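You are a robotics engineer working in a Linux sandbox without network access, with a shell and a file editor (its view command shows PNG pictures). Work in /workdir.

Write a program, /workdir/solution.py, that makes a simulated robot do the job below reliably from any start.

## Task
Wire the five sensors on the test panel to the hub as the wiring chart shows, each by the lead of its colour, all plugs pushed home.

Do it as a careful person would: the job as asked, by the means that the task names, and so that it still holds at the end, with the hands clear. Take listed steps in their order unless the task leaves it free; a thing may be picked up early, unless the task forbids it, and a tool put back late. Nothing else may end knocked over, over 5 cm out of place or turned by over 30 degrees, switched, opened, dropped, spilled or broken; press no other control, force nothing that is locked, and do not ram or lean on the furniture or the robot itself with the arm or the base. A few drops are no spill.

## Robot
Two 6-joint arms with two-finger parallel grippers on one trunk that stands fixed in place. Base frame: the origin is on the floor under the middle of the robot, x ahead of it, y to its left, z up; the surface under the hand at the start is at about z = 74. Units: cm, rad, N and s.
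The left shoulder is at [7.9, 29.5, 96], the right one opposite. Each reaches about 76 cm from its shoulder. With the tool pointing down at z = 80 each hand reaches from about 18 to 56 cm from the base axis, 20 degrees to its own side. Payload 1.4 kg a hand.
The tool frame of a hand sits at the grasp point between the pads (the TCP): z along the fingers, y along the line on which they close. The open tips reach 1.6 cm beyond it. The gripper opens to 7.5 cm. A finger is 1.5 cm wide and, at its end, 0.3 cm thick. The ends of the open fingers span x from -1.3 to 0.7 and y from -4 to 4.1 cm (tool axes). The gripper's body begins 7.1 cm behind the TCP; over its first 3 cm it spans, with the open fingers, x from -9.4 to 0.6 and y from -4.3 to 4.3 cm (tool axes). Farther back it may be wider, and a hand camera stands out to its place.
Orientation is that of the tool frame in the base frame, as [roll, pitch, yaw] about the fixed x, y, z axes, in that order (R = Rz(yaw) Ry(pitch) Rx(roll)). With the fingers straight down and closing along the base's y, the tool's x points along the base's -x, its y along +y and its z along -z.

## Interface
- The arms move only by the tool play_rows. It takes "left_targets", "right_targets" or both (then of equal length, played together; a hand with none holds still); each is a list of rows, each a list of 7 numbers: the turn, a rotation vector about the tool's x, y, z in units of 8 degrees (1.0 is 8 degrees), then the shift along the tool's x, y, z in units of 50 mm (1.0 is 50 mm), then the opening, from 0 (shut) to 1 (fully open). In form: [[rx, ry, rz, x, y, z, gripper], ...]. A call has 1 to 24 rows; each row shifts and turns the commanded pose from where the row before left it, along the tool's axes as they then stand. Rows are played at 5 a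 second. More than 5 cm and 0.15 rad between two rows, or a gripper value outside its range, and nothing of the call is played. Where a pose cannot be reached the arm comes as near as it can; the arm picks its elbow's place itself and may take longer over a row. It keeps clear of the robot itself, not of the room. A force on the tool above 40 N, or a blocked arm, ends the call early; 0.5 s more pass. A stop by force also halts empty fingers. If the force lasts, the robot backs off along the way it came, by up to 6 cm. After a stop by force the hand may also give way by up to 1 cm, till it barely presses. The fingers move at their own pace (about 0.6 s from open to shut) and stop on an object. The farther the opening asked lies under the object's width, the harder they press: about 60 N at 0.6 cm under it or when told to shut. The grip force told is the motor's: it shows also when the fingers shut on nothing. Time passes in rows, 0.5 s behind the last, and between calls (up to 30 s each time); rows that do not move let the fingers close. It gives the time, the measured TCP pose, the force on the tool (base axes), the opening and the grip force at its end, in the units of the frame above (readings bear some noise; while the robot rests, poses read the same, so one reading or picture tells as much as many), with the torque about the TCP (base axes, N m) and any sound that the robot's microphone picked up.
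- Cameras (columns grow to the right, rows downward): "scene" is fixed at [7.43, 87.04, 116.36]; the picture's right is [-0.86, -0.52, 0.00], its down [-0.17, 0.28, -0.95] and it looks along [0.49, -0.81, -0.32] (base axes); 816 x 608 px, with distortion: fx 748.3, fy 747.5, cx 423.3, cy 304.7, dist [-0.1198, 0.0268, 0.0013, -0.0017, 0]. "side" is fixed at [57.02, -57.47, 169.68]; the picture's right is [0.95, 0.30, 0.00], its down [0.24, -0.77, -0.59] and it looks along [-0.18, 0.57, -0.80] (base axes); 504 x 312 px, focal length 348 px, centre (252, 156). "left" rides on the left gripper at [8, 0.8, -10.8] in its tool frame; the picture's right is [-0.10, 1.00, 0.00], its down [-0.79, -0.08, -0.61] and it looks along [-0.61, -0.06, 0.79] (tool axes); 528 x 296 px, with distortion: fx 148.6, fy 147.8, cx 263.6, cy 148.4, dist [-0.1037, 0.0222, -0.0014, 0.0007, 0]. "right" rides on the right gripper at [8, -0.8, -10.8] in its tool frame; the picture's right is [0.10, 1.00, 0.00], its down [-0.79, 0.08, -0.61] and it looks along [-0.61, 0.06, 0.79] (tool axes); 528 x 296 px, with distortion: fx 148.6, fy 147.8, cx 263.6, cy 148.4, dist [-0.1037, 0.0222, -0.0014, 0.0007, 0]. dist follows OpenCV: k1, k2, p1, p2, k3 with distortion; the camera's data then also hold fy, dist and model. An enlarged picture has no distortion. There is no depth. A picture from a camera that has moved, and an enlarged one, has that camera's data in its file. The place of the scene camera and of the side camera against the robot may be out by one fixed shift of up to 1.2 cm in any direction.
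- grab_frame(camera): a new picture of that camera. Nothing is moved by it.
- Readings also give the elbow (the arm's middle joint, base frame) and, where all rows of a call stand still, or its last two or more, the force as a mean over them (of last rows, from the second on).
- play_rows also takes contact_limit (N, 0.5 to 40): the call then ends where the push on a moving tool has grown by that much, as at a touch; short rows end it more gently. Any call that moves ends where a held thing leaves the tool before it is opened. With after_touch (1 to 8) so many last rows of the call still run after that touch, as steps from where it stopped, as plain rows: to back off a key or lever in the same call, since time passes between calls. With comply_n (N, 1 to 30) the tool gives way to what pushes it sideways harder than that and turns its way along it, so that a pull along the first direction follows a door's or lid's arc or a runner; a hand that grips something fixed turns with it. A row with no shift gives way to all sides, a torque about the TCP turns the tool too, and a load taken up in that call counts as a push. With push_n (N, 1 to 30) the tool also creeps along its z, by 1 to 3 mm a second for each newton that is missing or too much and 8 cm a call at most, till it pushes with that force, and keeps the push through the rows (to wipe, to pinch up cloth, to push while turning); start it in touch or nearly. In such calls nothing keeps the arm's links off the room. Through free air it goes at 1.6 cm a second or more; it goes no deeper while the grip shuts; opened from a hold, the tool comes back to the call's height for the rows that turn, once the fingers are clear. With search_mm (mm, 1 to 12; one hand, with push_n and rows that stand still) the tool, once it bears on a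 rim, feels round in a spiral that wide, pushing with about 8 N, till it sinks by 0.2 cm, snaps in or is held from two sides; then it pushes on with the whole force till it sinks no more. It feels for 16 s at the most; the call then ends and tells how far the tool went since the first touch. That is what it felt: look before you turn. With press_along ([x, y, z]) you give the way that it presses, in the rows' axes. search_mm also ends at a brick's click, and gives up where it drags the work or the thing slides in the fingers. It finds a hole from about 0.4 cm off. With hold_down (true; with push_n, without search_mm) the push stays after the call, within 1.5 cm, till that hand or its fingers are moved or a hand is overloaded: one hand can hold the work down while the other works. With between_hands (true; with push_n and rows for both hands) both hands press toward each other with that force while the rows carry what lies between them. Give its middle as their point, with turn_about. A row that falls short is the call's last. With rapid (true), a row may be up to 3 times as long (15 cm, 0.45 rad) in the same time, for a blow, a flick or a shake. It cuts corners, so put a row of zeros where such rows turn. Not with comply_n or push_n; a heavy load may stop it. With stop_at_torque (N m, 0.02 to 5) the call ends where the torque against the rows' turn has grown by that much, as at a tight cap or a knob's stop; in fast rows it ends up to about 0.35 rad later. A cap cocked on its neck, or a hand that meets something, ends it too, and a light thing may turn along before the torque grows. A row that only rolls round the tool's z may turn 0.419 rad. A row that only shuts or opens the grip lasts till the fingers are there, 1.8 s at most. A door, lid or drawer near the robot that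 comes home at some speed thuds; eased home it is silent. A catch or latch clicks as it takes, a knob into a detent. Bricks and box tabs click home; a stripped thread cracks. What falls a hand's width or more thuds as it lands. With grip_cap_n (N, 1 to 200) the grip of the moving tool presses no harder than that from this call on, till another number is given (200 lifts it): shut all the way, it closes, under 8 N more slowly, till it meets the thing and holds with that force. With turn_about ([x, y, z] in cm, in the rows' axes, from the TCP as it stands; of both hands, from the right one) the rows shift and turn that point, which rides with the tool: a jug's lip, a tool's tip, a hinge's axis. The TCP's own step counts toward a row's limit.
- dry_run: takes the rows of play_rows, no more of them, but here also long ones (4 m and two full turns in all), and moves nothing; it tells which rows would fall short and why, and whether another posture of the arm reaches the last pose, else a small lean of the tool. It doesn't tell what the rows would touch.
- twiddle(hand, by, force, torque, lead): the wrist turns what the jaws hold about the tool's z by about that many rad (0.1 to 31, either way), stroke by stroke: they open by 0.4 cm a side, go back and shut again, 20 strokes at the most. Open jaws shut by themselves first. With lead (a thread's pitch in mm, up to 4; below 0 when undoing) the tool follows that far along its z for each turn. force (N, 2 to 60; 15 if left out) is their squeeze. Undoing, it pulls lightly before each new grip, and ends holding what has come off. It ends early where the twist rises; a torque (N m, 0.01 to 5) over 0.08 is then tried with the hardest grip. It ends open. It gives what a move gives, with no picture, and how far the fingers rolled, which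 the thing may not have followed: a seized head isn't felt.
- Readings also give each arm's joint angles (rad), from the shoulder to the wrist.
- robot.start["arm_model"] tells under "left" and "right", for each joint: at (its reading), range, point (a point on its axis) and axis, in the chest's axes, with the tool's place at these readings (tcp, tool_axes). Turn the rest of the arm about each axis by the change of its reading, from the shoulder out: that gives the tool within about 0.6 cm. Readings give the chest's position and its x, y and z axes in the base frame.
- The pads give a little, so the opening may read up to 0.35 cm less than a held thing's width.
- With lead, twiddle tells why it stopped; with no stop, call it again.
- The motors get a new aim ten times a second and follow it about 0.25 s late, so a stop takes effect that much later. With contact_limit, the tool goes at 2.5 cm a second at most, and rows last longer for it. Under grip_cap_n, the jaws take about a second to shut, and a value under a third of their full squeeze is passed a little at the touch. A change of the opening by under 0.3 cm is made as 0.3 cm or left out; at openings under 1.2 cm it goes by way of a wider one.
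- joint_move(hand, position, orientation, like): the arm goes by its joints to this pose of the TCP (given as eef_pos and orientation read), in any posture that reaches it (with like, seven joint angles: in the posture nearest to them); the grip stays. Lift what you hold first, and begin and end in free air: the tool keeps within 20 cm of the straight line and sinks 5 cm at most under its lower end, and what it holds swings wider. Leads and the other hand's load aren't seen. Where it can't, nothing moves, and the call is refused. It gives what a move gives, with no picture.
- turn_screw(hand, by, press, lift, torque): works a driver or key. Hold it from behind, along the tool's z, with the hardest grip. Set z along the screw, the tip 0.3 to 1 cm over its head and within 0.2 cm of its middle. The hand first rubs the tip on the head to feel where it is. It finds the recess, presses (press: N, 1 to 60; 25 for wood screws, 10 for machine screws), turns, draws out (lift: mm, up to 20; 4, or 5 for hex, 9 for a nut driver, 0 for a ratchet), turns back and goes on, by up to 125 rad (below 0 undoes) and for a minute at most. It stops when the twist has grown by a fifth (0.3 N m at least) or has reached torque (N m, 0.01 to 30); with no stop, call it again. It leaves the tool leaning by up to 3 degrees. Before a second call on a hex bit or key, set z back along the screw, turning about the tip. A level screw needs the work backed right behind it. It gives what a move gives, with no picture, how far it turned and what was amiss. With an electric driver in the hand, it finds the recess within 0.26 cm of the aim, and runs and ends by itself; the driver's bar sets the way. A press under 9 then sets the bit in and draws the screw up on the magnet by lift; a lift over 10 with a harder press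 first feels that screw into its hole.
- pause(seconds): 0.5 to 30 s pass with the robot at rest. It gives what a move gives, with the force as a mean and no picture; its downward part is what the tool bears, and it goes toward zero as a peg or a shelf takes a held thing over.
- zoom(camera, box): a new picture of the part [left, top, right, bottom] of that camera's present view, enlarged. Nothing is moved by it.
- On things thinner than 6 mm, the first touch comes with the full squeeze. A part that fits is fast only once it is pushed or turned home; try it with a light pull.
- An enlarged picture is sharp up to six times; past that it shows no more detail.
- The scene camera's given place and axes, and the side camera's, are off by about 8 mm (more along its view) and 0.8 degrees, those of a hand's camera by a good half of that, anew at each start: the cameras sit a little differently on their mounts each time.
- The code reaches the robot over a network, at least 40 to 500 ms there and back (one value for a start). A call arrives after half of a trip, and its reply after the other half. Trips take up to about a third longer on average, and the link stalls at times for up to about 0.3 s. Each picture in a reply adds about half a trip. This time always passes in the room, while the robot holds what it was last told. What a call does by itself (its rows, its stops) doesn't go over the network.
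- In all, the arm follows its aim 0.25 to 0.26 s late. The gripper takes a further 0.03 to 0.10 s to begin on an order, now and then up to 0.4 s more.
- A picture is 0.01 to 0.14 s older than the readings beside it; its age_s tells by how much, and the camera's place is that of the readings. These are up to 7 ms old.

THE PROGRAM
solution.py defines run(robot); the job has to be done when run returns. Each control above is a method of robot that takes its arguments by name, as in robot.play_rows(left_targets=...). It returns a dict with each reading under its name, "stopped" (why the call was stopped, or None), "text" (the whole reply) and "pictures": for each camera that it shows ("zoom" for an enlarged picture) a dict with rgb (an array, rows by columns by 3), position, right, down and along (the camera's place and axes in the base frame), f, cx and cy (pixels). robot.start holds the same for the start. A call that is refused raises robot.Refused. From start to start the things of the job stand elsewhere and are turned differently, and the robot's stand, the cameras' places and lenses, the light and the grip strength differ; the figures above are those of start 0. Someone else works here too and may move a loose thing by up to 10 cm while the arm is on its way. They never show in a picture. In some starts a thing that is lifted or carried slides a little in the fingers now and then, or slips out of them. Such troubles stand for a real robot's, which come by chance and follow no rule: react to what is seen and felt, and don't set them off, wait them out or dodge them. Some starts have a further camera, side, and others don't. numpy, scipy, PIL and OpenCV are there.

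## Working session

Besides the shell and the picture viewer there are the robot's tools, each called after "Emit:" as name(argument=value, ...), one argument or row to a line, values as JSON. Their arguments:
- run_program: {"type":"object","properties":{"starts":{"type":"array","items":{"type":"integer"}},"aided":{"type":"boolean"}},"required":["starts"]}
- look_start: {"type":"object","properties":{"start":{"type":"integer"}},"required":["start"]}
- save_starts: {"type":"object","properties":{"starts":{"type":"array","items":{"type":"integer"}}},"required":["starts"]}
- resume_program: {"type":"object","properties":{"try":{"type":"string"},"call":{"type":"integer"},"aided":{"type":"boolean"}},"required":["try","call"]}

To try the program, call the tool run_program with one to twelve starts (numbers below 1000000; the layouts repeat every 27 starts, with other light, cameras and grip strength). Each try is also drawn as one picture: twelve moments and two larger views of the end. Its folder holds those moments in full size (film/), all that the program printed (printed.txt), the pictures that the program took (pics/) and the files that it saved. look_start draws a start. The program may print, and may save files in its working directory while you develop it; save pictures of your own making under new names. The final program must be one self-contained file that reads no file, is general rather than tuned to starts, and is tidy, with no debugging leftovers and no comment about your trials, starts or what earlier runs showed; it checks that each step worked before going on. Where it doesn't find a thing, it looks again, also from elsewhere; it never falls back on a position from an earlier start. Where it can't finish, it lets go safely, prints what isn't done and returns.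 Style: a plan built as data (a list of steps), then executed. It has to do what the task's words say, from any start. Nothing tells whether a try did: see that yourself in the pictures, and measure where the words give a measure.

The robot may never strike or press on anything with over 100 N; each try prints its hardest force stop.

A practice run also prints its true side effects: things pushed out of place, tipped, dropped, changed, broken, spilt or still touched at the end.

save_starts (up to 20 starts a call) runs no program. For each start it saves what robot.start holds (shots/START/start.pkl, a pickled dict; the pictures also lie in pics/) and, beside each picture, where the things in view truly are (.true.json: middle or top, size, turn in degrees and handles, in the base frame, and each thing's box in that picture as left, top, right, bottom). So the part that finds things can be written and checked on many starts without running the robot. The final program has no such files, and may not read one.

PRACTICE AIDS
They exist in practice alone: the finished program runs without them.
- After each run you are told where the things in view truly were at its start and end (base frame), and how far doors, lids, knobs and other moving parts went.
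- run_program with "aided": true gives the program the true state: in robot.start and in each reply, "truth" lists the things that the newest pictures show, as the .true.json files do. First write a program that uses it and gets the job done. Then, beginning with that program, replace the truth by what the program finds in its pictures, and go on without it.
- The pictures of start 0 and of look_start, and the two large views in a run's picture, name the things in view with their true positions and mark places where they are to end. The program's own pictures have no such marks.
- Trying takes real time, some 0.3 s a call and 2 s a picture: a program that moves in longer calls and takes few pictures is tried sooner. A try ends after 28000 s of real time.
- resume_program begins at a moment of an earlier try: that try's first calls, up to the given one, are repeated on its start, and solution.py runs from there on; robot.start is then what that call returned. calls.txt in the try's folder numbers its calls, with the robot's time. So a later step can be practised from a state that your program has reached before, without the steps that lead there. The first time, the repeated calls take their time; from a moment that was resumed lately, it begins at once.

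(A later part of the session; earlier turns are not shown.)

```bash
cd /workdir; cat src/a_geom.py src/c_rig.py
```

```text
from collections import namedtuple
from itertools import permutations, product

import cv2
import numpy as np
from scipy import ndimage
from scipy.optimize import least_squares
from scipy.spatial.transform import Rotation

SIDES = {"left": 1, "right": -1}
UP = np.array([0.0, 0.0, 1.0])
rad = np.radians


def pose(rotation=np.eye(3), position=(0, 0, 0)):
    frame = np.eye(4)
    frame[:3, :3], frame[:3, 3] = rotation, position
    return frame


def turn(vector):
    return cv2.Rodrigues(np.asarray(vector, float))[0]


def rotvec(matrix):
    return Rotation.from_matrix(matrix[:3, :3]).as_rotvec()


def twist(six):
    return pose(turn(six[:3]), six[3:6])


def inverse(frame):
    return pose(frame[:3, :3].T, -frame[:3, :3].T @ frame[:3, 3])


def carry(frame, points):
    return np.asarray(points, float) @ frame[:3, :3].T + frame[:3, 3]


def shifted(frame, offset):
    return pose(frame[:3, :3], frame[:3, 3] + offset)


def unit(vector):
    vector = np.asarray(vector, float)
    return vector / (np.linalg.norm(vector, axis=-1, keepdims=True) + 1e-12)


def heading(yaw):
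    return np.array([np.cos(yaw), np.sin(yaw), 0.0])


def yaw_of(frame):
    return np.arctan2(frame[1, 0], frame[0, 0])


def wrap(angle):
    return (angle + np.pi) % (2 * np.pi) - np.pi


def tool_axes(yaw, tilt):
    """Fingers down, leaning forward by tilt, with the camera looking toward yaw."""
    return turn([0, 0, yaw]) @ turn([0, -tilt, 0]) @ np.diag([-1.0, 1.0, -1.0])


def stance(position, yaw, tilt):
    return pose(tool_axes(yaw, tilt), position)


def lean_of(hand):
    """The yaw and the tilt of a hand."""
    yaw = np.arctan2(-hand[0, 1], hand[1, 1])
    return yaw, np.arctan2(hand[:3, 2] @ heading(yaw), -hand[2, 2])


def sweep(path, step):
    """The poses of a hand that goes straight from pose to pose while its yaw and tilt change evenly."""
    poses = []
    for here, there in zip(path, path[1:]):
        first, last = (np.r_[hand[:3, 3], lean_of(hand)] for hand in (here, there))
        count = int(max(np.linalg.norm((last - first)[:3]) / step, np.linalg.norm((last - first)[3:]) / 0.125)) + 1
        poses += [stance(at[:3], *at[3:]) for at in np.linspace(first, last, count + 1)[1:-1]] + [there]
    return poses


def crosses(frame, box, start, ends):
    """Whether the lines from start to these ends pass through a box that is given in a frame."""
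    start, ends = carry(inverse(frame), start), carry(inverse(frame), ends)
    low, high = ((np.array(corner) - start) / (ends - start + 1e-9) for corner in box)
    enter, leave = np.minimum(low, high).max(-1), np.maximum(low, high).min(-1)
    return (enter < leave) & (enter < 1) & (leave > 0)


class Picture:
    """An undistorted picture; frame is the camera's pose (right, down, along)."""

    def __init__(self, data):
        self.rgb = np.asarray(data["rgb"], np.float32)
        self.smooth, self.tints = cv2.GaussianBlur(balanced(self.rgb), (0, 0), 0.7), {}
        self.f = float(data["f"])
        self.centre = np.array([data["cx"], data["cy"]], float)
        axes = np.array([data["right"], data["down"], data["along"]], float).T
        self.frame = pose(Rotation.from_matrix(axes).as_matrix(), data["position"])

    def pixels(self, local):
        return local[..., :2] / np.maximum(local[..., 2:], 0.5) * self.f + self.centre

    def project(self, points, frame=None):
        return self.pixels(carry(inverse(self.frame if frame is None else frame), points))

    def rays(self, pixels):
        flat = (np.asarray(pixels, float) - self.centre) / self.f
        return np.concatenate([flat, np.ones_like(flat[..., :1])], -1)

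    def inside(self, pixels, margin=1):
        height, width = self.rgb.shape[:2]
        return ((pixels >= margin) & (pixels <= [width - 1 - margin, height - 1 - margin])).all(-1)


def sample(image, pixels, border=0.0):
    grid = np.asarray(pixels, np.float32).reshape(pixels.shape[0], -1, 2)
    out = cv2.remap(image, grid, None, cv2.INTER_LINEAR, borderValue=(border,) * 4)
    return out.reshape(pixels.shape[:-1] + image.shape[2:])


def ramp(value, low, high):
    return np.clip((value - low) / (high - low), 0, 1)


def balanced(rgb):
    """The picture without its colour cast, scaled so that its greys are about 1."""
    few = rgb[::3, ::3].reshape(-1, 3)
    top = few.max(1)
    grey = few[(top - few.min(1) < 0.27 * top) & (top > 65) & (top < 245)]
    return rgb / (np.median(grey, 0) if len(grey) > 100 else np.full(3, 128, np.float32))


def peaks(slope):
    """Place (to a fraction of a sample) and height of each row's maximum."""
    at = np.clip(slope.argmax(1), 1, slope.shape[1] - 2)
    before, top, after = (slope[np.arange(len(slope)), at + k] for k in (-1, 0, 1))
    fraction = 0.5 * (before - after) / np.minimum(before - 2 * top + after, -1e-6)
    return at + np.clip(fraction, -1, 1), np.where((top >= before) & (top >= after), top, 0)


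JOINTS = [0, 1, 3, 4, 5, 6]
STIFFNESS = np.array([80.0, 80.0, 80.0, 10.0, 10.0, 10.0])
FULL_OPENING = 7.5
FINGERTIP = np.array([0.6, 0.0, 1.45])


class Failed(Exception):
    """A step did not work; the text says what was seen or felt."""


def read_pose(reply, side):
    return pose(Rotation.from_euler("xyz", reply[side + "_orientation"]).as_matrix(), reply[side + "_eef_pos"])


def rows_through(path, step):
    """Rows (turn, shift) in the tool's own axes that lead straight from pose to pose."""
    rows = []
    for here, there in zip(path, path[1:]):
        spin, way = rotvec(inverse(here) @ there), there[:3, 3] - here[:3, 3]
        count = int(max(1, np.ceil(np.linalg.norm(way) / step), np.ceil(np.linalg.norm(spin) / 0.14)))
        rows += [np.r_[spin, way @ here[:3, :3] @ turn(spin * k / count)] / count for k in range(count)]
    return rows


class Arm:
    """The kinematics of one arm, in the terms of its own readings."""

    def __init__(self, start, side):
        model = start["arm_model"][side]
        chest = pose(np.array(start["chest axes"]).T, start["chest position"])
        self.axes = unit(np.array(model["axis"])[JOINTS]) @ chest[:3, :3].T
        self.points = carry(chest, np.array(model["point"])[JOINTS])
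        self.zero = np.array(model["at"])[JOINTS]
        self.limits = np.array(model["range"])[JOINTS]
        self.tool = chest @ pose(Rotation.from_matrix(np.array(model["tool_axes"]).T).as_matrix(), model["tcp"])
        self.mount = inverse(read_pose(start, side)) @ Picture(start["pictures"][side]).frame
        self.camera = self.mount.copy()

    def chain(self, angles):
        """The tool's pose, and each joint's axis and a point on it."""
        frame, axes, points = np.eye(4), [], []
        for axis, point, angle in zip(self.axes, self.points, angles - self.zero):
            axes.append(frame[:3, :3] @ axis)
            points.append(carry(frame, point))
            spin = turn(axis * angle)
            frame = frame @ pose(spin, point - spin @ point)
        return frame @ self.tool, np.array(axes), np.array(points)

    def solve(self, goal):
        """Joint angles for a pose of the tool, and their room to the limits (below 0: out of reach)."""
        wrist = carry(goal @ inverse(self.tool), self.points[5]) - self.points[0]
        angles = np.array([np.arctan2(wrist[1], wrist[0]) * self.axes[0, 2], 0.8, 1.7, 0.2, np.pi / 2, 0.0])
        bearing = wrap(np.arctan2(goal[1, 2] - goal[1, 0], goal[0, 2] - goal[0, 0]) - np.arctan2(wrist[1], wrist[0]))
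        angles[5] = bearing * self.axes[5, 2]
        for _ in range(25):
            frame, axes, points = self.chain(angles)
            gap = np.r_[20 * cv2.Rodrigues(goal[:3, :3] @ frame[:3, :3].T)[0].ravel(), goal[:3, 3] - frame[:3, 3]]
            if np.linalg.norm(gap) < 0.02:
                break
            jacobian = np.c_[20 * axes, np.cross(axes, frame[:3, 3] - points)].T
            step = jacobian.T @ np.linalg.solve(jacobian @ jacobian.T + np.eye(6), gap)
            angles = angles + step / max(1, abs(step).max() / 0.4)
        else:
            return angles, -1.0
        return angles, min((angles - self.limits[:, 0]).min(), (self.limits[:, 1] - angles).min(), angles[2] - 0.45)

    def error(self, angles, values):
        """What the joints' offsets and their sag under the arm's weight do to the tool's pose."""
        _, axes, points = self.chain(angles)
        levers = [np.cross(points[4] - points[j], -UP) @ axes[j] / 40 for j in (1, 2, 3)]
        frame = np.eye(4)
        for axis, point, angle in zip(axes, points, values[:6] + np.r_[0, values[6:9] * levers, 0, 0]):
            spin = turn(axis * angle)
            frame = frame @ pose(spin, point - spin @ point)
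        return frame


class Calibration:
    """A Kalman filter for the panel's place and for how far each hand truly is from its reading.

    For each arm it holds the joints' offsets (6), their sag (3), the camera's mount (6) and a
    slack (6) that is forgotten as the arm moves on.
    """

    SLACK = np.r_[[0.005] * 3, [0.1] * 3]
    ARM = np.r_[0.015, 0.015, 0.015, 0.03, 0.03, 0.06, [0.012] * 3, [0.008] * 3, [0.15] * 3, SLACK]
    FIRST = {"left": 4, "right": 25}

    def __init__(self, arms, table):
        self.arms = arms
        self.mean = np.r_[52.0, 0.0, table + SOCKET_HEIGHT, 0.0, np.zeros(42)]
        self.spread = np.diag(np.r_[30, 30, 0.5, 0.5, self.ARM, self.ARM] ** 2)

    def panel(self, state=None):
        state = self.mean if state is None else state
        return pose(turn([0, 0, state[3]]), state[:3])

    def ends(self, side, angles, state=None):
        """The true pose of the hand is before @ reading @ after."""
        values = (self.mean if state is None else state)[self.FIRST[side]:][:21]
        return self.arms[side].error(angles, values), twist(values[9:15] + values[15:21])

    def hand(self, side, reading, angles, state=None):
        before, after = self.ends(side, angles, state)
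        return before @ reading @ after

    def moved(self, side, distance):
        keep = np.ones(len(self.mean))
        slack = np.arange(15, 21) + self.FIRST[side]
        keep[slack] = np.exp(-distance / 25)
        self.mean *= keep
        self.spread *= np.outer(keep, keep)
        self.spread[slack, slack] += self.SLACK ** 2 * (1 - keep[slack] ** 2)

    def update(self, misfit, noise, gate):
        """Take in a measurement, given as its misfit for any state, unless it is too unlikely."""
        state = self.mean.copy()
        for _ in range(3):
            gap = misfit(state)
            slope = np.array([misfit(state + step) - gap for step in 1e-5 * np.eye(len(state))]).T / 1e-5
            surprise = gap + slope @ (self.mean - state)
            doubt = slope @ self.spread @ slope.T + noise
            gain = self.spread @ slope.T @ np.linalg.inv(doubt)
            state = self.mean - gain @ surprise
        if surprise @ np.linalg.solve(doubt, surprise) > gate:
            return False
        self.mean, self.spread = state, self.spread - gain @ doubt @ gain.T
        return True


class Rig:
    """Moves the hands and takes pictures, all in true (calibrated) poses."""

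    def __init__(self, robot):
        self.robot, self.reply = robot, robot.start
        self.arms = {side: Arm(robot.start, side) for side in SIDES}
        self.calibration = Calibration(self.arms, 74.0)
        self.opening = {side: FULL_OPENING for side in SIDES}
        self.snaps = 0

    @property
    def panel(self):
        return self.calibration.panel()

    @property
    def table(self):
        return self.calibration.mean[2] - SOCKET_HEIGHT

    def angles(self, side):
        return np.array(self.reply[side + "_joint angles"])[JOINTS]

    def hand(self, side):
        return self.calibration.hand(side, read_pose(self.reply, side), self.angles(side))

    def gap(self, side):
        return self.reply[side + "_opening"]

    def reaches(self, side, goal, room=0.06):
        return self.arms[side].solve(goal)[1] > room

    def play(self, side, rows, **options):
        """Play rows (turn in rad, shift in cm); returns why the call was stopped, if it was."""
        grip = float(np.clip(self.opening[side] / FULL_OPENING, 0, 1))
        rows = [[*map(float, np.r_[np.degrees(row[:3]) / 8, np.array(row[3:]) / 5]), grip] for row in rows]
        for first in range(0, len(rows), 24):
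            before = read_pose(self.reply, side)
            self.reply = self.robot.play_rows(**{side + "_targets": rows[first:first + 24]}, **options)
            change = inverse(before) @ read_pose(self.reply, side)
            self.calibration.moved(side, 0.5 + np.linalg.norm(change[:3, 3]) + 40 * np.linalg.norm(rotvec(change)))
            self.snaps += "snap" in self.reply["text"]
            if self.reply["stopped"]:
                break
        return self.reply["stopped"]

    def move(self, side, *goals, opening=None, step=3.0, rest=1, **options):
        """Go in straight lines through these true poses."""
        if opening is not None:
            self.opening[side] = opening
        path = [read_pose(self.reply, side)] + [self.as_read(side, goal) for goal in goals]
        return self.play(side, rows_through(path, step) + [np.zeros(6)] * rest, **options)

    def as_read(self, side, goal):
        before, after = self.calibration.ends(side, self.arms[side].solve(goal)[0])
        return inverse(before) @ goal @ inverse(after)

    def press(self, side, point, direction, forces):
        """Push at a point with these forces in turn, by winding up each soft joint as the force needs it."""
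        arm, angles = self.arms[side], self.angles(side)
        start, axes, points = arm.chain(angles)
        windup = np.cross(axes, point - points) @ direction / 100 / STIFFNESS
        path = [start] + [arm.chain(angles + force * windup)[0] for force in forces]
        return self.play(side, rows_through(path, 4.5))

    def grip(self, side, opening, rows=2):
        self.opening[side] = opening
        self.play(side, [np.zeros(6)] * rows)
        return self.gap(side)

    def shoot(self, side, box):
        """An enlarged picture from a hand's camera, with the camera's true pose."""
        for _ in range(4):
            picture = Picture(self.robot.zoom(camera=side, box=[int(round(edge)) for edge in box])["pictures"]["zoom"])
            picture.side, picture.angles = side, self.angles(side)
            picture.reading = picture.frame @ inverse(self.arms[side].mount)
            if np.linalg.norm(picture.reading[:3, 3] - self.reply[side + "_eef_pos"]) < 0.15:
                break
            self.reply = self.robot.pause(seconds=0.5)
        picture.frame = self.camera(picture)
        return picture

    def camera(self, picture, state=None):
        hand = self.calibration.hand(picture.side, picture.reading, picture.angles, state)
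        return hand @ self.arms[picture.side].camera

    def look(self, side, point, zoom):
        """A picture about a point in the room, enlarged by zoom."""
        lens = self.robot.start["pictures"][side]
        size = np.array(lens["rgb"].shape[1::-1])
        local = carry(inverse(self.hand(side) @ self.arms[side].camera), point)
        flat = local[:2] / max(local[2], 1.0)
        flat *= 1 + lens.get("dist", [0])[0] * min(flat @ flat, 1.5)
        half = size / zoom / 2
        middle = np.clip(flat * lens["f"] + [lens["cx"], lens["cy"]], half, size - half)
        return self.shoot(side, np.r_[middle - half, middle + half])

    def sight_panel(self, picture, wide=False):
        """Improve the calibration by a picture of the panel; tells whether it was recognised."""
        expected = inverse(picture.frame) @ self.panel
        for search in ([True] if wide else [None, False]):
            guess = expected if search is None else match_face(picture, expected, search)
            seen, noise, support = fit_face(picture, guess)

            def misfit(state):
                gap = inverse(seen) @ inverse(self.camera(picture, state)) @ self.calibration.panel(state)
                return np.r_[rotvec(gap), gap[:3, 3]]

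            floor = np.diag(np.r_[[0.001] * 3, [0.015] * 3] ** 2)
            if support >= (50 if search is None else 70) and self.calibration.update(misfit, noise + floor, 45):
                picture.frame = self.camera(picture)
                return True
        return False

    def find_fingertips(self, side):
        """Measure where the fingertips are as the hand's camera sees them, against the bare table."""
        arm, views = self.arms[side], []
        for opening in (FULL_OPENING, 4.6, 1.8):
            gap = self.grip(side, opening, rows=3)
            picture = self.look(side, carry(self.hand(side), FINGERTIP), 4)
            views.append((picture, cv2.GaussianBlur(picture.rgb.max(2), (0, 0), 1), gap))
        bare = np.max([grey for _, grey, _ in views], 0)
        tips = []
        for picture, grey, gap in views:
            parts = ndimage.label(ndimage.binary_opening(grey < 0.72 * bare, iterations=2))[0]
            rows, columns = np.nonzero(parts)
            scale = picture.f / np.linalg.norm(FINGERTIP - arm.mount[:3, 3])
            for sign in (-1, 1):
                point = FINGERTIP + [0, sign * (gap / 2 + 0.15), 0]
                u, v = picture.project(point, arm.mount)
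                near = (abs(columns - u) < 1.2 * scale) & (abs(rows - v) < 1.4 * scale)
                if near.any():
                    finger = parts[rows, columns] == np.bincount(parts[rows, columns][near]).argmax()
                    top = rows[finger].min()
                    tips.append((picture, point, [columns[finger & (rows <= top + 0.12 * scale)].mean(), top]))

        def misfit(shift):
            return np.ravel([picture.project(point, shifted(arm.mount, shift)) - at for picture, point, at in tips])

        if len(tips) < 5:
            return False
        fit = least_squares(misfit, least_squares(misfit, np.zeros(3), loss="soft_l1").x, loss="cauchy")
        if (abs(fit.fun).reshape(-1, 2).max(1) < 2.5).sum() < 5:
            return False
        arm.camera = shifted(arm.mount, fit.x)
        return True
```

```bash
cd /workdir; cat src/g_hands.py
```

```text
def opening_for(sighting, grasp):
    return free_opening(sighting.picture, sighting.colour, sighting.plug, along_of(grasp))


def take(bench, side, sighting, grasp):
    """Close in on a plug by sight, grip it and lift it a little."""
    rig, colour = bench.rig, sighting.colour
    bench.travel(side, shifted(sighting.plug @ grasp, 7 * UP), max(opening_for(sighting, grasp), 2.2))
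    plug, clearness = place_plug(sighting.picture, rig.look(side, sighting.plug[:3, 3], 3), colour, sighting.plug)
    if clearness < 0.36:
        raise Failed(f"the {colour} plug is no longer seen where it lay")
    on_table = plug[2, 3] < sighting.plug[2, 3] + 0.5
    goal = pose(turn([0, 0, yaw_of(plug)]), plug[:3, 3]) @ grasp
    settle(rig, side, shifted(goal, 2.3 * UP), 0.3)
    if on_table:
        rig.move(side, shifted(goal, -0.8 * UP), step=0.4, contact_limit=5)
    else:
        rig.move(side, goal, step=0.4, contact_limit=5)
    miss = (inverse(plug) @ rig.hand(side) @ inverse(grasp))[:3, 3]
    if miss[2] > 0.75:
        raise Failed(f"the fingers stopped {miss[2]:.1f} cm short of the {colour} plug")
    gap = rig.grip(side, 0, rows=3)
    if not (1.2 < gap < 1.55 if along_of(grasp) > REAR else 0.25 < gap < 0.95):
        raise Failed(f"the fingers closed to {gap:.1f} cm on the {colour} plug")
    held = inverse(rig.hand(side)) @ plug
    held = pose(turn([0, rotvec(held @ grasp)[1], 0]) @ grasp[:3, :3].T, held[:3, 3] * [1, 0, 1])
    bench.load = Load(side, colour, inverse(held), gap)
    back = -1.5 * (bench.place_of(plug)[0] > -5) * rig.panel[:3, 0]
    haul(bench, [shifted(plug, back + 0.3 * UP), shifted(plug, back + 3 * UP)])


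def settle(rig, side, goal, tolerance):
    """Go to a pose, and once more if friction has left the hand off it sideways."""
    for _ in range(3):
        rig.move(side, goal)
        if np.linalg.norm((rig.hand(side) - goal)[:2, 3]) < tolerance:
            break


def hand_path(bench, plugs):
    return sweep([bench.rig.hand(bench.load.side)] + [plug @ bench.load.grasp for plug in plugs], 2.5)


def haul(bench, plugs, rest=1):
    """Carry the held plug through these poses."""
    side, colour, grasp, gap = bench.load
    stop = bench.rig.move(side, *hand_path(bench, plugs), rest=rest)
    bench.hints[colour] = (bench.rig.hand(side) @ inverse(grasp))[:3, 3]
    if bench.rig.gap(side) < gap - 0.3:
        bench.load = None
        raise Failed(f"the {colour} plug slipped out of the fingers")
    if stop:
        raise Failed(f"the hand was stopped while it carried the {colour} plug ({stop})")


def low_way(bench, start, end):
    """Poses for a plug that goes from start to above end, around the panel and over the cables."""
    (x0, y0, _), (x1, y1, _) = bench.place_of(start), bench.place_of(end)
    yaws = [yaw_of(inverse(bench.rig.panel) @ plug) for plug in (start, end)]
    return [bench.lying(x0, y0, 7, yaws[0]), bench.lying(min(x0, -8), y0, 9, yaws[0]),
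            bench.lying(min(x1, -8), y1, 9, yaws[1]), bench.lying(x1, y1, 7.5, yaws[1])]


def high_way(bench, start, end, pitch):
    """Poses for a plug that is lifted till its lead hangs free, and let down so that the lead lies open."""
    (x0, y0, _), (x1, y1, _) = bench.place_of(start), bench.place_of(end)
    yaws = [yaw_of(inverse(bench.rig.panel) @ plug) for plug in (start, end)]
    height = 41 if bench.seated else 37
    return [bench.lying(x0, y0, 7, yaws[0]), bench.lying(min(x0, -10), y0, height, yaws[0] / 2, pitch),
            bench.lying(x1 + 3, y1 + 3, height, yaws[1], pitch), bench.lying(x1 + 3, y1 + 3, 28, yaws[1], pitch),
            bench.lying(x1 - 2, y1, 12, yaws[1]), bench.lying(x1, y1, 5, yaws[1])]


def put_down(bench, spot):
    rig, (side, colour, grasp, _) = bench.rig, bench.load
    haul(bench, [shifted(spot, 2 * UP)])
    rig.move(side, shifted(spot @ grasp, -0.6 * UP), step=0.4, contact_limit=5)
    bench.load, bench.plugs[colour], bench.laid[colour] = None, [spot], spot
    let_go(bench, side, 3.0)


def let_go(bench, side, opening):
    bench.rig.grip(side, opening)
    bench.rig.move(side, shifted(bench.rig.hand(side), [-0.5, 0, 7]))


def line_up(bench, socket, bias):
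    """Bring the held plug's tip to the mouth of a socket, by sight of the panel and of the plug."""
    rig, side, colour = bench.rig, bench.load.side, bench.load.colour
    pictures = []
    for out in (4.0, 2.8, 1.8, 1.8, 1.8):
        rig.move(side, bench.seat(socket, out, bias) @ bench.load.grasp)
        picture = rig.look(side, (rig.hand(side) @ inverse(bench.load.grasp))[:3, 3], 2.5)
        is_sighted = rig.sight_panel(picture)
        pictures = pictures[-1:] + [picture]
        held = [seen.frame @ inverse(rig.arms[side].camera) @ inverse(bench.load.grasp) for seen in pictures]
        slide, clearness = fit_held(pictures, colour, held)
        if clearness > 0.5 and abs(slide[5] - 0.15) > 0.27:
            raise Failed(f"the {colour} plug has shifted in the fingers")
        tip = carry(inverse(bench.seat(socket, 0, bias)) @ rig.hand(side) @ inverse(bench.load.grasp), [TIP, 0, 0])
        if out < 2 and is_sighted and np.linalg.norm(tip[1:]) < 0.13:
            return True
    return np.linalg.norm(tip[1:]) < 0.3


def push_in(bench, socket):
    """Push the held plug into a socket till it snaps home, and let go of it."""
    rig, side, colour = bench.rig, bench.load.side, bench.load.colour
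    for bias, force in ((0.0, 26), (0.22, 30), (-0.2, 30)):
        if line_up(bench, socket, bias):
            snaps = rig.snaps
            rig.move(side, bench.seat(socket, 0, bias) @ bench.load.grasp, step=0.5)
            rig.press(side, bench.seat(socket)[:3, 3], rig.panel[:3, 0], force * np.array([0.25, 0.5, 0.75, 1, 1, 1, 1, 0.65, 0.3, 0, 0]))
            if rig.snaps > snaps:
                bench.load, bench.seated[socket] = None, colour
                let_go(bench, side, 2.4)
                return
        haul(bench, [bench.seat(socket, 3)])
    raise Failed(f"the {colour} plug did not snap into {socket}")
```

```bash
cd /workdir; cat src/h_steps.py
```

```text
GRASPS = [grasp_of(tilt, along, yaw) for tilt, yaw in ((TILT, 0), (rad(15), 0), (rad(15), np.pi)) for along in (0, 1.6, -3)]
TRAIL, MARGIN = 14.0, 4.0
LEFT_END = 45.0
ATTEMPTS = 5


def calibrate(bench, side, attempt):
    """Find where a hand truly is, by its own fingertips and by several views of the panel."""
    rig, sign = bench.rig, SIDES[side]
    rig.move(side, stance([34 - 2 * attempt, (34 + 3 * attempt) * sign, rig.table + 16], 0, rad(-10)))
    if not rig.find_fingertips(side) and attempt < 2:
        raise Failed(f"the {side} camera does not show its fingertips clearly")
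    bench.travel(side, stance([36 - attempt, (10 - 8 * (attempt % 3)) * sign, rig.table + 18], rad(-20 * sign), rad(45)), 1.5)
    if not rig.sight_panel(rig.look(side, rig.panel[:3, 3], 2), wide=True):
        raise Failed(f"the {side} camera does not find the panel")
    sighted = 0
    for x, y, height, yaw, tilt in ((-13, 0, 11, 0, 45), (-11, 20, 10, -35, 38), (-12, 12, 10, 10, 38)):
        rig.move(side, stance(bench.at(x, y * sign, height), rad(yaw * sign), rad(tilt)))
        sighted += rig.sight_panel(rig.look(side, rig.panel[:3, 3], 2))
    if sighted < 2:
        raise Failed(f"the {side} camera's views of the panel do not agree")


def read_chart(bench, attempt):
    rig, side = bench.rig, list(SIDES)[attempt % 2]
    sign, shift = SIDES[side], attempt // 2
    bench.travel(side, stance(bench.at(-9 - 2 * shift, (7 - 5 * shift) * sign - 2.5, 27 + 2 * shift), rad(-12 * sign), rad(60)), FULL_OPENING)
    wide = rig.look(side, bench.at(18, -2.5, 12), 1.5)
    white = wide.smooth.min(2) > 0.8 * np.percentile(wide.smooth.min(2), 98)
    parts = ndimage.label(white)[0]
    middle = np.argwhere(parts == np.bincount(parts[white]).argmax()).mean(0)[::-1]
    for zoom in (2.6, 1.9):
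        picture = rig.look(side, carry(wide.frame, 40 * wide.rays(middle)), zoom)
        chart, colours = find_chart(picture) or (None, None)
        columns = [read_column(picture, chart, signs) for signs in COLUMNS] if colours else [None]
        if all(columns):
            bench.chart, bench.wiring = chart, dict(zip(colours, zip(*columns)))
            return
    raise Failed("the wiring chart cannot be read")


def find_leads(bench, attempt):
    found = {colour: [] for colour in COLOURS}
    for x, y in STATIONS:
        wanted = [colour for colour in COLOURS if len(found[colour]) < 2]
        picture = bench.look_down(bench.at(x - 3 * attempt, y, 0)) if wanted else None
        for colour in wanted if picture else []:
            bench.note(found[colour], bench.sightings(picture, colour))
        if all(found.values()) and (x, y) in STATIONS[4:]:
            break
    for colour in COLOURS:
        if not found[colour]:
            raise Failed(f"the {colour} lead is not to be seen")
        bench.remember(colour, found[colour])


def choose_plug(bench, colour, attempt):
    """The plug that has its mate on its left, so that the mate will trail on that side; later on each in turn."""
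    found = bench.search(colour)
    middle = np.mean([sighting.plug[:3, 3] for sighting in found], 0)
    found.sort(key=lambda sighting: -carry(inverse(sighting.plug), middle)[1])
    if colour in bench.laid:
        found.sort(key=lambda sighting: np.linalg.norm((sighting.plug - bench.laid[colour])[:2, 3]) > 3)
    return found[attempt // 2 % len(found)]


def arms_for(bench, plug, socket):
    """The arms that can take a plug where it lies and push it into a socket."""
    seat = bench.seat(socket) @ GRASP
    return [side for side in bench.sides_for(plug[:3, 3] + seat[:3, 3])
            if bench.rig.reaches(side, seat, 0.1) and can_take(bench, side, plug @ GRASP)]


def can_take(bench, side, hand):
    return bench.is_free(side, hand) and bench.is_free(side, shifted(hand, 7 * UP))


def covered(sockets):
    """From where to where along the panel the leads in these sockets hang over the table."""
    places = [SOCKETS[socket] for socket in sockets]
    return (min(places), max(places)) if places else (-np.inf, -np.inf)


def free_spots(bench, colour, start, least, most):
    """Poses for a plug on the table between two places along the panel; near and uncrowded ones first."""
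    others = [carry(plug, [[x, 0, 0] for x in (3, -2, -7, -12)]) for other in COLOURS if other != colour
              and bench.loose_ends(other) for plug in bench.plugs[other]]
    tethers = [bench.seat(socket)[:3, 3] for socket in bench.seated if bench.seated[socket] == colour]

    def cost(spot):
        lead = carry(spot, [[3, 0, 0], [-3, 0, 0], [-10, 3, 0], [0, 6, 0]])
        room = min([np.linalg.norm(points[:, None] - lead, axis=2).min() for points in others] + [np.inf])
        strain = sum(max(0, np.linalg.norm(spot[:3, 3] - tether) - 19) for tether in tethers)
        return np.linalg.norm(spot[:3, 3] - start[:3, 3]) + 40 * ramp(room, 7, 1) + 12 * abs(yaw_of(spot)) + 10 * strain

    return sorted((bench.lying(x, y, yaw=rad(yaw)) for x in (-8, -11, -14) for y in np.arange(least, most, 2.5)
                   for yaw in (0, 35, -35, 70, -70)), key=cost)


def open_spots(bench, colour, start):
    return free_spots(bench, colour, start, max(covered(bench.seated)[1] + MARGIN + 1, -35), LEFT_END)


def relocate(bench, sighting, spots, high=False, only_clear=False):
    """Move a plug to the first of these spots that some arm and some grasp allow; grasps clear of other leads first."""
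    plug, clear = sighting.plug, [grasp for grasp in GRASPS if opening_for(sighting, grasp)]
    for grasp, side in product(clear if only_clear else clear + GRASPS, bench.sides_for(plug[:3, 3])):
        if not can_take(bench, side, plug @ grasp):
            continue
        for spot in [spot for spot in spots if can_take(bench, side, spot @ grasp)][:12]:
            ways = [high_way(bench, plug, spot, rad(pitch)) for pitch in (15, 30, 0)] if high else [low_way(bench, plug, spot)]
            for way in ways:
                if all(bench.is_free(side, hand, 0.03) for hand in sweep([step @ grasp for step in way], 6)):
                    take(bench, side, sighting, grasp)
                    haul(bench, way[:3], rest=8 if high else 0)
                    haul(bench, way[3:])
                    put_down(bench, spot)
                    return True
    return False


def move_lead(bench, colour, least, attempt):
    """Lift a lead over all the others and lay it down to the left of a place along the panel."""
    for _ in range(4):
        sighting = choose_plug(bench, colour, attempt)
        y = bench.place_of(sighting.plug)[1]
        if y > least - 3:
            return
        if not (relocate(bench, sighting, free_spots(bench, colour, sighting.plug, least, LEFT_END), high=True)
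                or relocate(bench, sighting, free_spots(bench, colour, sighting.plug, y, y + 6))):
            break
    raise Failed(f"the {colour} lead cannot be moved")


def plug_in(bench, colour, socket, attempt):
    """Take a loose plug of a colour, first moving it to where an arm can work with it, and push it into a socket."""
    for moves_left in (3, 2, 1, 0):
        sighting = choose_plug(bench, colour, attempt)
        sides = arms_for(bench, sighting.plug, socket)
        if not moves_left or (sides and (opening_for(sighting, GRASP) or moves_left < 3)):
            break
        spots = open_spots(bench, colour, sighting.plug)[:150]
        handy = [spot for spot in spots if arms_for(bench, spot, socket)]
        spots.sort(key=lambda spot: abs(bench.place_of(spot)[1] - SOCKETS[socket]) + 20 * abs(yaw_of(spot)))
        if not (relocate(bench, sighting, handy, only_clear=bool(sides)) or (not sides and relocate(bench, sighting, spots))):
            break
    if not sides:
        raise Failed(f"no arm can bring the {colour} plug to {socket}")
    take(bench, sides[0], sighting, GRASP)
    haul(bench, low_way(bench, sighting.plug, bench.seat(socket, 4)))
    push_in(bench, socket)
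    bench.plugs[colour], bench.hints[colour] = [], bench.at(-10, SOCKETS[socket] + TRAIL, 0)


def inspect(bench, attempt):
    """Look at each socket, and forget the plugs that are no longer home."""
    rig, unsure, outs = bench.rig, dict(bench.seated), set()
    for tilt, yaw in ((15, 0), (0, 25), (0, -25), (30, 0)):
        while waiting := [socket for socket in unsure if (socket, tilt, yaw) not in outs]:
            y = max(SOCKETS[socket] for socket in waiting) - 4
            goal = stance(bench.at(-5, y, OVER_ALL), rad(yaw), rad(tilt))
            group = [socket for socket in waiting if abs(SOCKETS[socket] - y) < 7]
            outs |= {(socket, tilt, yaw) for socket in group}
            for side in [side for side in bench.sides_for(goal[:3, 3]) if bench.is_free(side, goal)][:1]:
                bench.travel(side, goal, FULL_OPENING)
                picture = rig.look(side, bench.at(-1, y, SOCKET_HEIGHT), 3)
                rig.sight_panel(picture)
                for socket in group:
                    depth = bench.depth_in(picture, socket, unsure[socket])
                    if depth is not None and depth < 0.35:
                        del unsure[socket]
    for socket, colour in unsure.items():
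        del bench.seated[socket]
        bench.hints[colour] = bench.at(-8, SOCKETS[socket], 0)


def park(bench, attempt):
    bench.travel("left", bench.parking("left"))


def recover(bench):
    """Lay down what a hand holds and lift both hands clear."""
    if bench.load:
        side, colour, grasp, _ = bench.load
        here = bench.rig.hand(side) @ inverse(grasp)
        spots = open_spots(bench, colour, here)
        spot = next((spot for spot in spots if can_take(bench, side, spot @ grasp)), bench.lying(-10, bench.place_of(here)[1]))
        try:
            haul(bench, low_way(bench, here, spot))
            put_down(bench, spot)
        except Failed:
            bench.load = None
    for side in SIDES:
        if bench.rig.opening[side] == 0 or bench.place_of(bench.rig.hand(side))[2] < 8:
            let_go(bench, side, max(bench.rig.opening[side], bench.rig.gap(side) + 0.8, 2.4))


def steps_for(bench, order):
    """The steps that wire the leads in this order, from right to left, and what they cost in moves.

    A wired lead hangs over the table, so each next lead, and the plug that trails while the first
    is put in, has to lie to the left of those.
    """
    clearing, wiring, cost, sockets = [], [], 0.0, list(bench.seated)
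    for colour in order:
        right, left = covered(sockets)
        empty = sorted(set(bench.wiring[colour]) - set(bench.seated), key=SOCKETS.get)
        places = [bench.place_of(plug)[1] for plug in bench.plugs[colour]]
        if len(empty) == 2 and places and np.mean(places) < right - MARGIN + 1:
            wiring.append((move_lead, colour, left + MARGIN + 2))
            cost += 1 + (left - right) / 5
        elif len(empty) == 2 and places and min(places) < left + MARGIN - 1:
            clearing.append((move_lead, colour, 36.0 if min(places) < left - MARGIN else left + MARGIN + 3))
            cost += 1 + 4 * (min(places) < left - MARGIN)
        if SOCKETS[empty[0]] + TRAIL < left + MARGIN + 2:
            empty.reverse()
            cost += 30 * (SOCKETS[empty[0]] + TRAIL < left + MARGIN)
        for other in order[order.index(colour) + 1:]:
            cost += 30 * (not sockets and SOCKETS[min(bench.wiring[other], key=SOCKETS.get)] < SOCKETS[empty[0]])
        wiring += [(plug_in, colour, socket) for socket in empty]
        sockets += empty
    return cost, clearing + wiring


def missing(bench):
    return [(colour, socket) for colour, sockets in bench.wiring.items() for socket in sockets if socket not in bench.seated]


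def wiring_plan(bench):
    orders = permutations(dict(missing(bench)))
    return min((steps_for(bench, order) for order in orders), key=lambda plan: plan[0])[1]


def execute(bench, plan):
    """Do the steps of a plan in turn, each again if it fails; tells whether all of them worked."""
    for action, *arguments in plan:
        for attempt in range(ATTEMPTS):
            try:
                action(bench, *arguments, attempt)
                break
            except (Failed, bench.rig.robot.Refused) as trouble:
                print(action.__name__, *arguments, "-", trouble)
                recover(bench)
        else:
            return False
    return True


def run(robot):
    bench = Bench(robot)
    if execute(bench, [(calibrate, "left"), (calibrate, "right"), (read_chart,), (find_leads,)]):
        for _ in range(3):
            if missing(bench):
                execute(bench, wiring_plan(bench))
                execute(bench, [(inspect,)])
    execute(bench, [(park,)])
    if not bench.wiring:
        print("Not done: nothing is wired.")
    for colour, socket in missing(bench):
        print(f"Not done: the {colour} lead is not plugged into {socket}.")
```

```bash
cd /workdir; cat src/f_bench.py src/d_plug.py
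```

```text
Sighting = namedtuple("Sighting", "colour plug picture")
Load = namedtuple("Load", "side colour grasp gap")
TILT = rad(38)
OVER_ALL = 15.0
STATIONS = [(-10, 0), (-10, 24), (-10, -24), (-10, 44), (-10, -44), (8, 36), (8, -40),
            (-20, 12), (-20, -12), (-20, 36), (-20, -36), (-3, 12), (-3, -12)]


def grasp_of(tilt=TILT, along=0.0, yaw=0.0):
    """The pose of a hand in the frame of the plug that it holds."""
    axes = tool_axes(yaw, tilt)
    return pose(axes, [along, 0, -0.7] - 0.1 * heading(yaw) - axes @ FINGERTIP)


def along_of(grasp):
    return carry(grasp, FINGERTIP)[0]


GRASP = grasp_of()


def hand_outline(opening):
    """Points on the fingers, the body and the camera of a hand, in its own frame."""
    tips = np.array([[x, y * (opening / 2 + 0.3), 1.5] for x in (0.6, -1.2) for y in (-1, 1)])
    roots = np.array([[x, y * 4.3, -7.1] for x in (0.6, -9.4) for y in (-1, 1)])
    body = list(product((-9.4, -4.5, 0.6), (-4.5, 0, 4.5), (-7.1, -12, -18)))
    return np.r_[np.linspace(tips, roots, 5).reshape(-1, 3), body, list(product((6, 10), (-2.5, 2.5), (-9, -13)))]


class Bench:
    """What is known of the things on the table, and how the hands get about among them and look at them."""

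    def __init__(self, robot):
        self.rig = Rig(robot)
        self.chart, self.wiring, self.seated, self.load = None, {}, {}, None
        self.plugs = {colour: [] for colour in COLOURS}
        self.hints, self.laid = {}, {}

    def at(self, x, y, height):
        """The point at this place before the panel and this height over the table."""
        return carry(self.rig.panel, [x, y, height - SOCKET_HEIGHT])

    def place_of(self, frame):
        return carry(inverse(self.rig.panel), frame[:3, 3]) + SOCKET_HEIGHT * UP

    def lying(self, x, y, height=RADIUS, yaw=0.0, pitch=0.0):
        """The pose of a plug at this place before the panel."""
        return pose(self.rig.panel[:3, :3] @ turn([0, 0, yaw]) @ turn([0, -pitch, 0]), self.at(x, y, height))

    def seat(self, socket, out=0.0, up=0.0):
        return self.lying(-NOSE - out, SOCKETS[socket], SOCKET_HEIGHT + up)

    def boxes(self):
        fixed = [(self.rig.panel, PANEL_BOX)] + [(self.chart, CHART_BOX)] * (self.chart is not None)
        return fixed + [(self.seat(socket), ([-3.5, -0.9, -0.9], [2.2, 0.9, 0.9])) for socket in self.seated]

    def is_free(self, side, hand, room=0.06):
        """Whether an arm reaches a pose without touching the panel, the chart or a seated plug."""
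        points = carry(hand, hand_outline(3.0))
        for frame, (low, high) in self.boxes():
            local = carry(inverse(frame), points)
            if ((local > low) & (local < high)).all(1).any():
                return False
        return self.rig.reaches(side, hand, room)

    def sides_for(self, point):
        return sorted(SIDES, key=lambda side: -SIDES[side] * point[1])

    def travel(self, side, goal, opening=None):
        """Take an empty hand to a pose, over everything on the table, with the other hand out of the way."""
        other = "left" if side == "right" else "right"
        if np.linalg.norm(self.rig.hand(other)[:3, 3] - self.parking(other)[:3, 3]) > 4:
            self.cross(other, self.parking(other))
        self.cross(side, goal, opening)

    def parking(self, side):
        return stance([28, 42 * SIDES[side], self.rig.table + 22], 0, 0)

    def cross(self, side, goal, opening=None):
        here = self.rig.hand(side)
        start, end = (shifted(hand, UP * max(0, self.rig.table + OVER_ALL - hand[2, 3])) for hand in (here, goal))
        if np.linalg.norm(here[:2, 3] - goal[:2, 3]) < 2 and abs(wrap(lean_of(here)[0] - lean_of(goal)[0])) < 0.3:
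            start, end = here, goal
        middle = stance([38, np.mean([start[1, 3], end[1, 3], 25 * SIDES[side]]), self.rig.table + 20], 0, rad(20))
        routes = [sweep([here, start, *way, end, goal], 4.2) for way in ([], [middle])]
        route = min(routes, key=lambda route: sum(not self.is_free(side, hand, 0.0) for hand in route))
        stop = self.rig.move(side, *route, opening=opening, step=4.8)
        if stop or np.linalg.norm(self.rig.hand(side)[:3, 3] - goal[:3, 3]) > 3:
            raise Failed(f"the {side} hand did not get where it was sent ({stop})")

    def look_down(self, point):
        """A picture of the table about a point, from above."""
        for side, (share, tilt) in product(self.sides_for(point), ((0, 0), (0.5, 0), (0.5, 10), (1, 10), (1, 20))):
            arm = self.rig.arms[side]
            yaw = share * np.arctan2(*(point - arm.points[0])[1::-1])
            eye = point + 28 * (UP - heading(yaw) * np.tan(rad(15 + tilt)))
            goal = stance(eye - tool_axes(yaw, rad(tilt)) @ arm.camera[:3, 3], yaw, rad(tilt))
            if self.is_free(side, goal):
                self.travel(side, goal, opening=2.4)
                return self.rig.look(side, point, 2.2)
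        return None

    def sightings(self, picture, colour):
        """The loose plugs of a colour in a picture just taken, each confirmed by an enlarged one."""
        rig, eye, hand = self.rig, picture.frame[:3, 3], self.rig.hand(picture.side)

        def visible(points):
            start, ends = carry(inverse(hand), eye), carry(inverse(hand), points)
            _, y, z = (start + (ends - start) * (FINGERTIP[0] - start[0]) / np.minimum(ends[:, :1] - start[0], -1e-3)).T
            hidden = (z < 1.8) & (abs(y) < rig.gap(picture.side) / 2 + 1.2 - 0.4 * z)
            return ~np.any([hidden] + [crosses(*box, eye, points) for box in self.boxes()], 0)

        found = []
        for _, rough in find_plugs(picture, colour, rig.table + RADIUS, visible)[:4]:
            close = rig.look(picture.side, rough[:3, 3], 5)
            score, plug = match_plug(close, colour, rough[:3, 3], yaw_of(rough) + rad(np.arange(-12, 13, 4.0)), 0.5)
            plug, clearness = fit_plug(close, colour, plug)
            if score > 0.6 and clearness > 0.4 and score + clearness > 1.25:
                found.append((score + clearness, Sighting(colour, plug, close)))
            if sum(merit > 1.5 for merit, _ in found) >= self.loose_ends(colour):
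                break
        return [sighting for _, sighting in sorted(found, key=lambda pair: -pair[0])]

    def loose_ends(self, colour):
        return 2 - list(self.seated.values()).count(colour)

    def note(self, found, new):
        """Add those sightings to a list that show further plugs."""
        for sighting in new:
            if all(np.linalg.norm(sighting.plug[:3, 3] - old.plug[:3, 3]) > 1.4 for old in found):
                found.append(sighting)
        del found[self.loose_ends(found[0].colour) if found else 0:]

    def search(self, colour):
        """The loose plugs of a colour, looked for where they should be and then all over the table."""
        hint = self.hints.get(colour, self.at(-10, 0, 0)) * [1, 1, 0] + self.rig.table * UP
        points = [hint, hint + [-6, 7, 0]] + sorted((self.at(x, y, 0) for x, y in STATIONS), key=lambda p: np.linalg.norm(p - hint))
        found = []
        for point in points:
            was_found = bool(found)
            picture = self.look_down(found[0].plug[:3, 3] - [2, 0, RADIUS] if found else point)
            self.note(found, self.sightings(picture, colour) if picture else [])
            if was_found or len(found) == self.loose_ends(colour):
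                self.remember(colour, found)
                return found
        raise Failed(f"no loose {colour} plug is to be seen")

    def remember(self, colour, found):
        self.plugs[colour] = [sighting.plug for sighting in found]
        self.hints[colour] = np.mean([plug[:3, 3] for plug in self.plugs[colour]], 0)

    def depth_in(self, picture, socket, colour):
        """How far a plug of this colour stands out from its seat, or None if the picture shows none there."""
        seat = self.seat(socket)
        fits = [fit_plug(picture, colour, self.seat(socket, out)) for out in (0, 0.8)]
        plug, clearness = max(fits, key=lambda fit: fit[1])
        offset = (inverse(seat) @ plug)[:3, 3]
        return -offset[0] if clearness > 0.3 and abs(offset[1]) < 0.35 else None


# A plug's frame: origin in the middle of its coloured body, x toward its tip.
RADIUS, REAR, COLLAR, NOSE, TIP = 0.76, -0.9, 1.08, 2.2, 3.15
HUES = {"orange": (21, 13, 0.7), "yellow": (49, 14, 0.7), "green": (137, 25, 0.5), "purple": (277, 27, 0.48)}
COLOURS = [*HUES, "black"]


def tint(picture, colour):
    """A map that is higher by about 1 on a lead of this colour than around it."""
    if colour not in picture.tints:
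        hue, saturation, value = cv2.split(cv2.cvtColor(picture.smooth, cv2.COLOR_RGB2HSV))
        if colour == "black":
            dark, grey = -np.log(value + 0.05) / 0.6, 1 - ramp(saturation, 0.2, 0.4) * ramp(value, 0.2, 0.45)
            grey = cv2.erode(grey, np.ones((3, 3))) + 1e-4
            around = cv2.GaussianBlur(dark * grey, (0, 0), 12) / cv2.GaussianBlur(grey, (0, 0), 12)
            picture.tints[colour] = grey * dark + (1 - grey) * around
        else:
            middle, width, full = HUES[colour]
            picture.tints[colour] = ramp(abs(hue - middle), width + 3, width - 3) * ramp(saturation, 0.3 * full, full)
    return picture.tints[colour]


def spots(alongs, acrosses, radius=0.0):
    """Places (along, across, toward the viewer) on or beside a plug."""
    return np.array([[s, w, np.sqrt(max(radius ** 2 - w ** 2, 0))] for s in alongs for w in acrosses])


COLOURED = [spots((-0.7, -0.2, 0.3, 0.8), (w,), RADIUS) for w in (-0.52, 0, 0.52)]
RELIEF = [spots((-1.6, -2.0, -2.4), (w,), 0.3) for w in (-0.12, 0.12)]
BESIDE = [spots((-0.7, 0, 0.7), (1.0, 1.15)), spots((-0.7, 0, 0.7), (-1.0, -1.15)), spots((-2.0, -2.4), (-0.72, 0.72))]
METAL = [spots((1.35, 1.9), (w,), RADIUS) for w in (-0.35, 0, 0.35)]
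SNOUT = [spots((2.65, 2.95), (-0.15, 0.15), 0.4), spots((2.9, 3.2), (-0.7, 0.7))]


def match_plug(picture, colour, centre, yaws, span):
    """The best match (score up to 1, pose) for a level plug near centre, with one of these yaws."""
    steps = np.linspace(-span, span, int(max(5, span * 10 + 1)))
    places = centre + np.array([[x, y, 0] for x in steps for y in steps])
    along, view = np.c_[np.cos(yaws), np.sin(yaws), 0 * yaws], unit(picture.frame[:3, 3] - centre)
    across = unit(np.cross(view, along))
    axes = np.stack([along, across, np.cross(along, across)], 1)

    def seen(parts, colour=colour):
        return [sample(tint(picture, colour), picture.project(places[:, None, None] + part @ axes), np.nan) for part in parts]

    inner, outer, (nose, cheeks) = seen(COLOURED), seen(BESIDE), seen(SNOUT, "black")
    inner[1] = np.maximum(inner[1], np.minimum(inner[0], inner[2]))
    inner.append(np.max(seen(RELIEF), 0))
    outer.append(np.min(seen(METAL), 0))
    low = np.minimum(outer[0].mean(2), outer[1].mean(2))[..., None]
    contrast = np.maximum(np.mean(inner[:3], (0, 3))[..., None] - low, 0.7)
    faults = [ramp((part - low) / contrast, 0.7, 0.3).mean(2) for part in inner]
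    faults += [ramp((part - low) / contrast, 0.3, 0.75).mean(2) for part in outer]
    faults.append(ramp(nose.mean(2) - cheeks.mean(2), 0.6, 0) * ramp(abs(along @ view), 0.9, 0.6))
    centred = np.mean(inner[:3], (0, 3)) - np.mean([part.mean(2) for part in outer], 0)
    score = np.nan_to_num(0.98 - np.sum(faults, 0) / 3 + 0.02 * centred)
    place, yaw = np.unravel_index(score.argmax(), score.shape)
    return score.max(), pose(turn([0, 0, yaws[yaw]]), places[place])


def find_plugs(picture, colour, height, visible):
    """All plugs of a colour that lie at this height where visible(points) holds: (score, pose), best first."""
    eye, cell = picture.frame[:3, 3], 0.2
    x, y = np.meshgrid(*[np.arange(-45, 45, cell) + eye[k] for k in (0, 1)])
    plane = np.dstack([x, y, 0 * x + height])
    pixels = picture.project(plane)
    seen = sample(tint(picture, colour), pixels)
    blob = cv2.GaussianBlur(cv2.morphologyEx(seen, cv2.MORPH_OPEN, np.ones((4, 4))), (0, 0), 2.5)
    blob -= cv2.morphologyEx(blob, cv2.MORPH_OPEN, np.ones((15, 15)))
    tops = (blob == cv2.dilate(blob, np.ones((5, 5)))) & (blob > 0.15) & picture.inside(pixels, 8)
    centres = plane[tops][np.argsort(-blob[tops])]
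    matches = [match_plug(picture, colour, centre, rad(np.arange(0, 360, 12.0)), 0.8) for centre in centres[visible(centres)][:30]]
    plugs = []
    for score, plug in sorted(matches, key=lambda match: -match[0]):
        if score > 0.4 and all(np.linalg.norm(plug[:3, 3] - other[:3, 3]) > 1.4 for _, other in plugs):
            plugs.append(match_plug(picture, colour, plug[:3, 3], yaw_of(plug) + rad(np.arange(-9, 10, 3.0)), 0.2))
    return sorted([match for match in plugs if match[0] > 0.55], key=lambda match: -match[0])


def plug_edges(eye, held):
    """Points on the edges that a plug shows to an eye in its frame, the ways out across them, and which bound its colour."""
    reach, ahead = np.hypot(eye[1], eye[2]), np.array([1.0, 0, 0])
    facing, limb = np.arctan2(eye[2], eye[1]), np.arccos(min(RADIUS / reach, 0.7))
    edges = []

    def add(alongs, radius, angles, is_ring, outward, coloured):
        for x, angle in product(alongs, angles):
            radial = np.array([0, np.cos(facing + angle), np.sin(facing + angle)])
            point = x * ahead + radius * radial
            out = unit(np.cross(np.cross(ahead, radial) if is_ring else ahead, eye - point))
            edges.append((point, out * np.sign(out @ (outward * ahead if is_ring else radial)), coloured))

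    if held:
        add([REAR], RADIUS, rad(np.r_[95:160:8, 265:200:-8]), True, -1, True)
    else:
        add([COLLAR], RADIUS, rad(np.linspace(-45, 45, 9)), True, 1, True)
        add([NOSE], RADIUS, rad(np.linspace(-45, 45, 5)), True, 1, False)
        add(np.linspace(-0.7, 0.9, 5), RADIUS, (-limb, limb), False, 0, True)
        add((-1.8, -2.2), 0.36, (-limb, limb), False, 0, True)
        add((1.4, 1.9), RADIUS, (-limb, limb), False, 0, False)
    return [np.array(column) for column in zip(*edges)]


def edge_strengths(picture, colour, plugs, blur, held):
    """How clearly each edge of a plug shows (0 to 1), for each of these poses."""
    eye = carry(inverse(plugs[len(plugs) // 2]), picture.frame[:3, 3])
    points, outs, coloured = plug_edges(eye, held)
    width = max(blur, 1.3 * np.linalg.norm(eye) / picture.f)
    inner, outer = (picture.project((points + k * width * outs) @ plugs[:, :3, :3].swapaxes(1, 2) + plugs[:, None, :3, 3])
                    for k in (-1, 1))
    colouring = sample(tint(picture, colour), inner, np.nan) - sample(tint(picture, colour), outer, np.nan)
    shading = abs(np.log((sample(picture.smooth, inner, np.nan) + 0.1) / (sample(picture.smooth, outer, np.nan) + 0.1)))
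    return np.nan_to_num(np.tanh(1.5 * np.where(coloured, np.maximum(colouring, 0), shading.max(-1))))


def climb(score, steps, rounds):
    """Search, from coarse to fine, for the twist that scores best; steps are the first steps of its six parts."""
    best = np.zeros(6)
    for count, scale in rounds:
        grid = np.array(list(product(*[np.arange(-count, count + 1) * step * scale if step else [0] for step in steps])))
        scores = score(best + grid, scale)
        best = best + grid[scores.argmax()]
    return best, scores.max()


def twists(sixes):
    frames = np.tile(np.eye(4), (len(sixes), 1, 1))
    frames[:, :3, :3], frames[:, :3, 3] = Rotation.from_rotvec(sixes[:, :3]).as_matrix(), sixes[:, 3:]
    return frames


def fit_held(pictures, colour, guesses):
    """How a held plug is off from its poses guessed for these pictures (a twist), and how clearly it shows."""
    def score(sixes, scale):
        seen = [edge_strengths(picture, colour, guess @ twists(sixes), 0.08 * scale, True)
                for picture, guess in zip(pictures, guesses)]
        return np.mean(seen, (0, 2)) - 0.03 * np.sum((sixes[:, 3:] / [0.5, 0.2, 0.7]) ** 2, 1)

    return climb(score, [0, 0, 0, 0.15, 0.02, 0.1], [(8, 1), (2, 0.5), (2, 0.25)])


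def fit_plug(picture, colour, guess, pitch=0.0):
    """A plug's pose near guess and at its height, by its edges, and how clearly it shows."""
    def score(sixes, scale):
        return edge_strengths(picture, colour, guess @ twists(sixes), 0.16 * scale, False).mean(1) - 0.5 * sixes[:, 1] ** 2

    six, clearness = climb(score, [0, pitch, rad(5), 0.25, 0.16, 0], [(3, 1), (2, 0.5), (2, 0.25)])
    return guess @ twist(six), clearness


def place_plug(steep, slanted, colour, plug):
    """The pose of a plug that one picture shows on the table, with its true height from a second one."""
    ray = steep.frame[:3, 3] - plug[:3, 3]
    lifts = np.arange(0, 4.1, 0.4)
    fits = [fit_plug(slanted, colour, shifted(plug, ray * lift / ray[2])) for lift in lifts]
    best, _ = max(fits, key=lambda fit: fit[1] - 0.02 * (fit[0][2, 3] - plug[2, 3]))
    eye = slanted.frame[:3, 3]
    near = np.linalg.lstsq(np.c_[ray, eye - best[:3, 3]], best[:3, 3] - plug[:3, 3], rcond=None)[0]
    lift = near[0] * ray[2]
    raised = lift > 0.7
    centre = eye + (best[:3, 3] - eye) * (plug[2, 3] + lift * raised - eye[2]) / (best[2, 3] - eye[2])
    return fit_plug(slanted, colour, pose(best[:3, :3], centre), rad(4) * raised)


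def free_opening(picture, colour, plug, along):
    """How wide the fingers can be, to come down at a place along a plug clear of all other leads; 0 if they cannot."""
    x, y = np.meshgrid(np.arange(-1.2, 1.9, 0.1) + along, np.arange(-30, 31) / 10)
    pixels = picture.project(carry(plug, np.dstack([x, y, 0 * x])))
    seen = {other: sample(tint(picture, other), pixels) for other in COLOURS}
    seen["black"] = (seen["black"] - np.median(seen["black"][abs(y) > 1])) / 2.2
    foreign = np.max([seen[other] * ((abs(y) > 1) | ((x < COLLAR) & (other not in (colour, "black")))) for other in COLOURS], 0)
    taken = ndimage.binary_opening(foreign > 0.5, np.ones((3, 3)))
    opening = min(2 * abs(y[taken]).min(initial=3) - 0.7, 3.0)
    return opening if opening > 2.0 else 0.0
```

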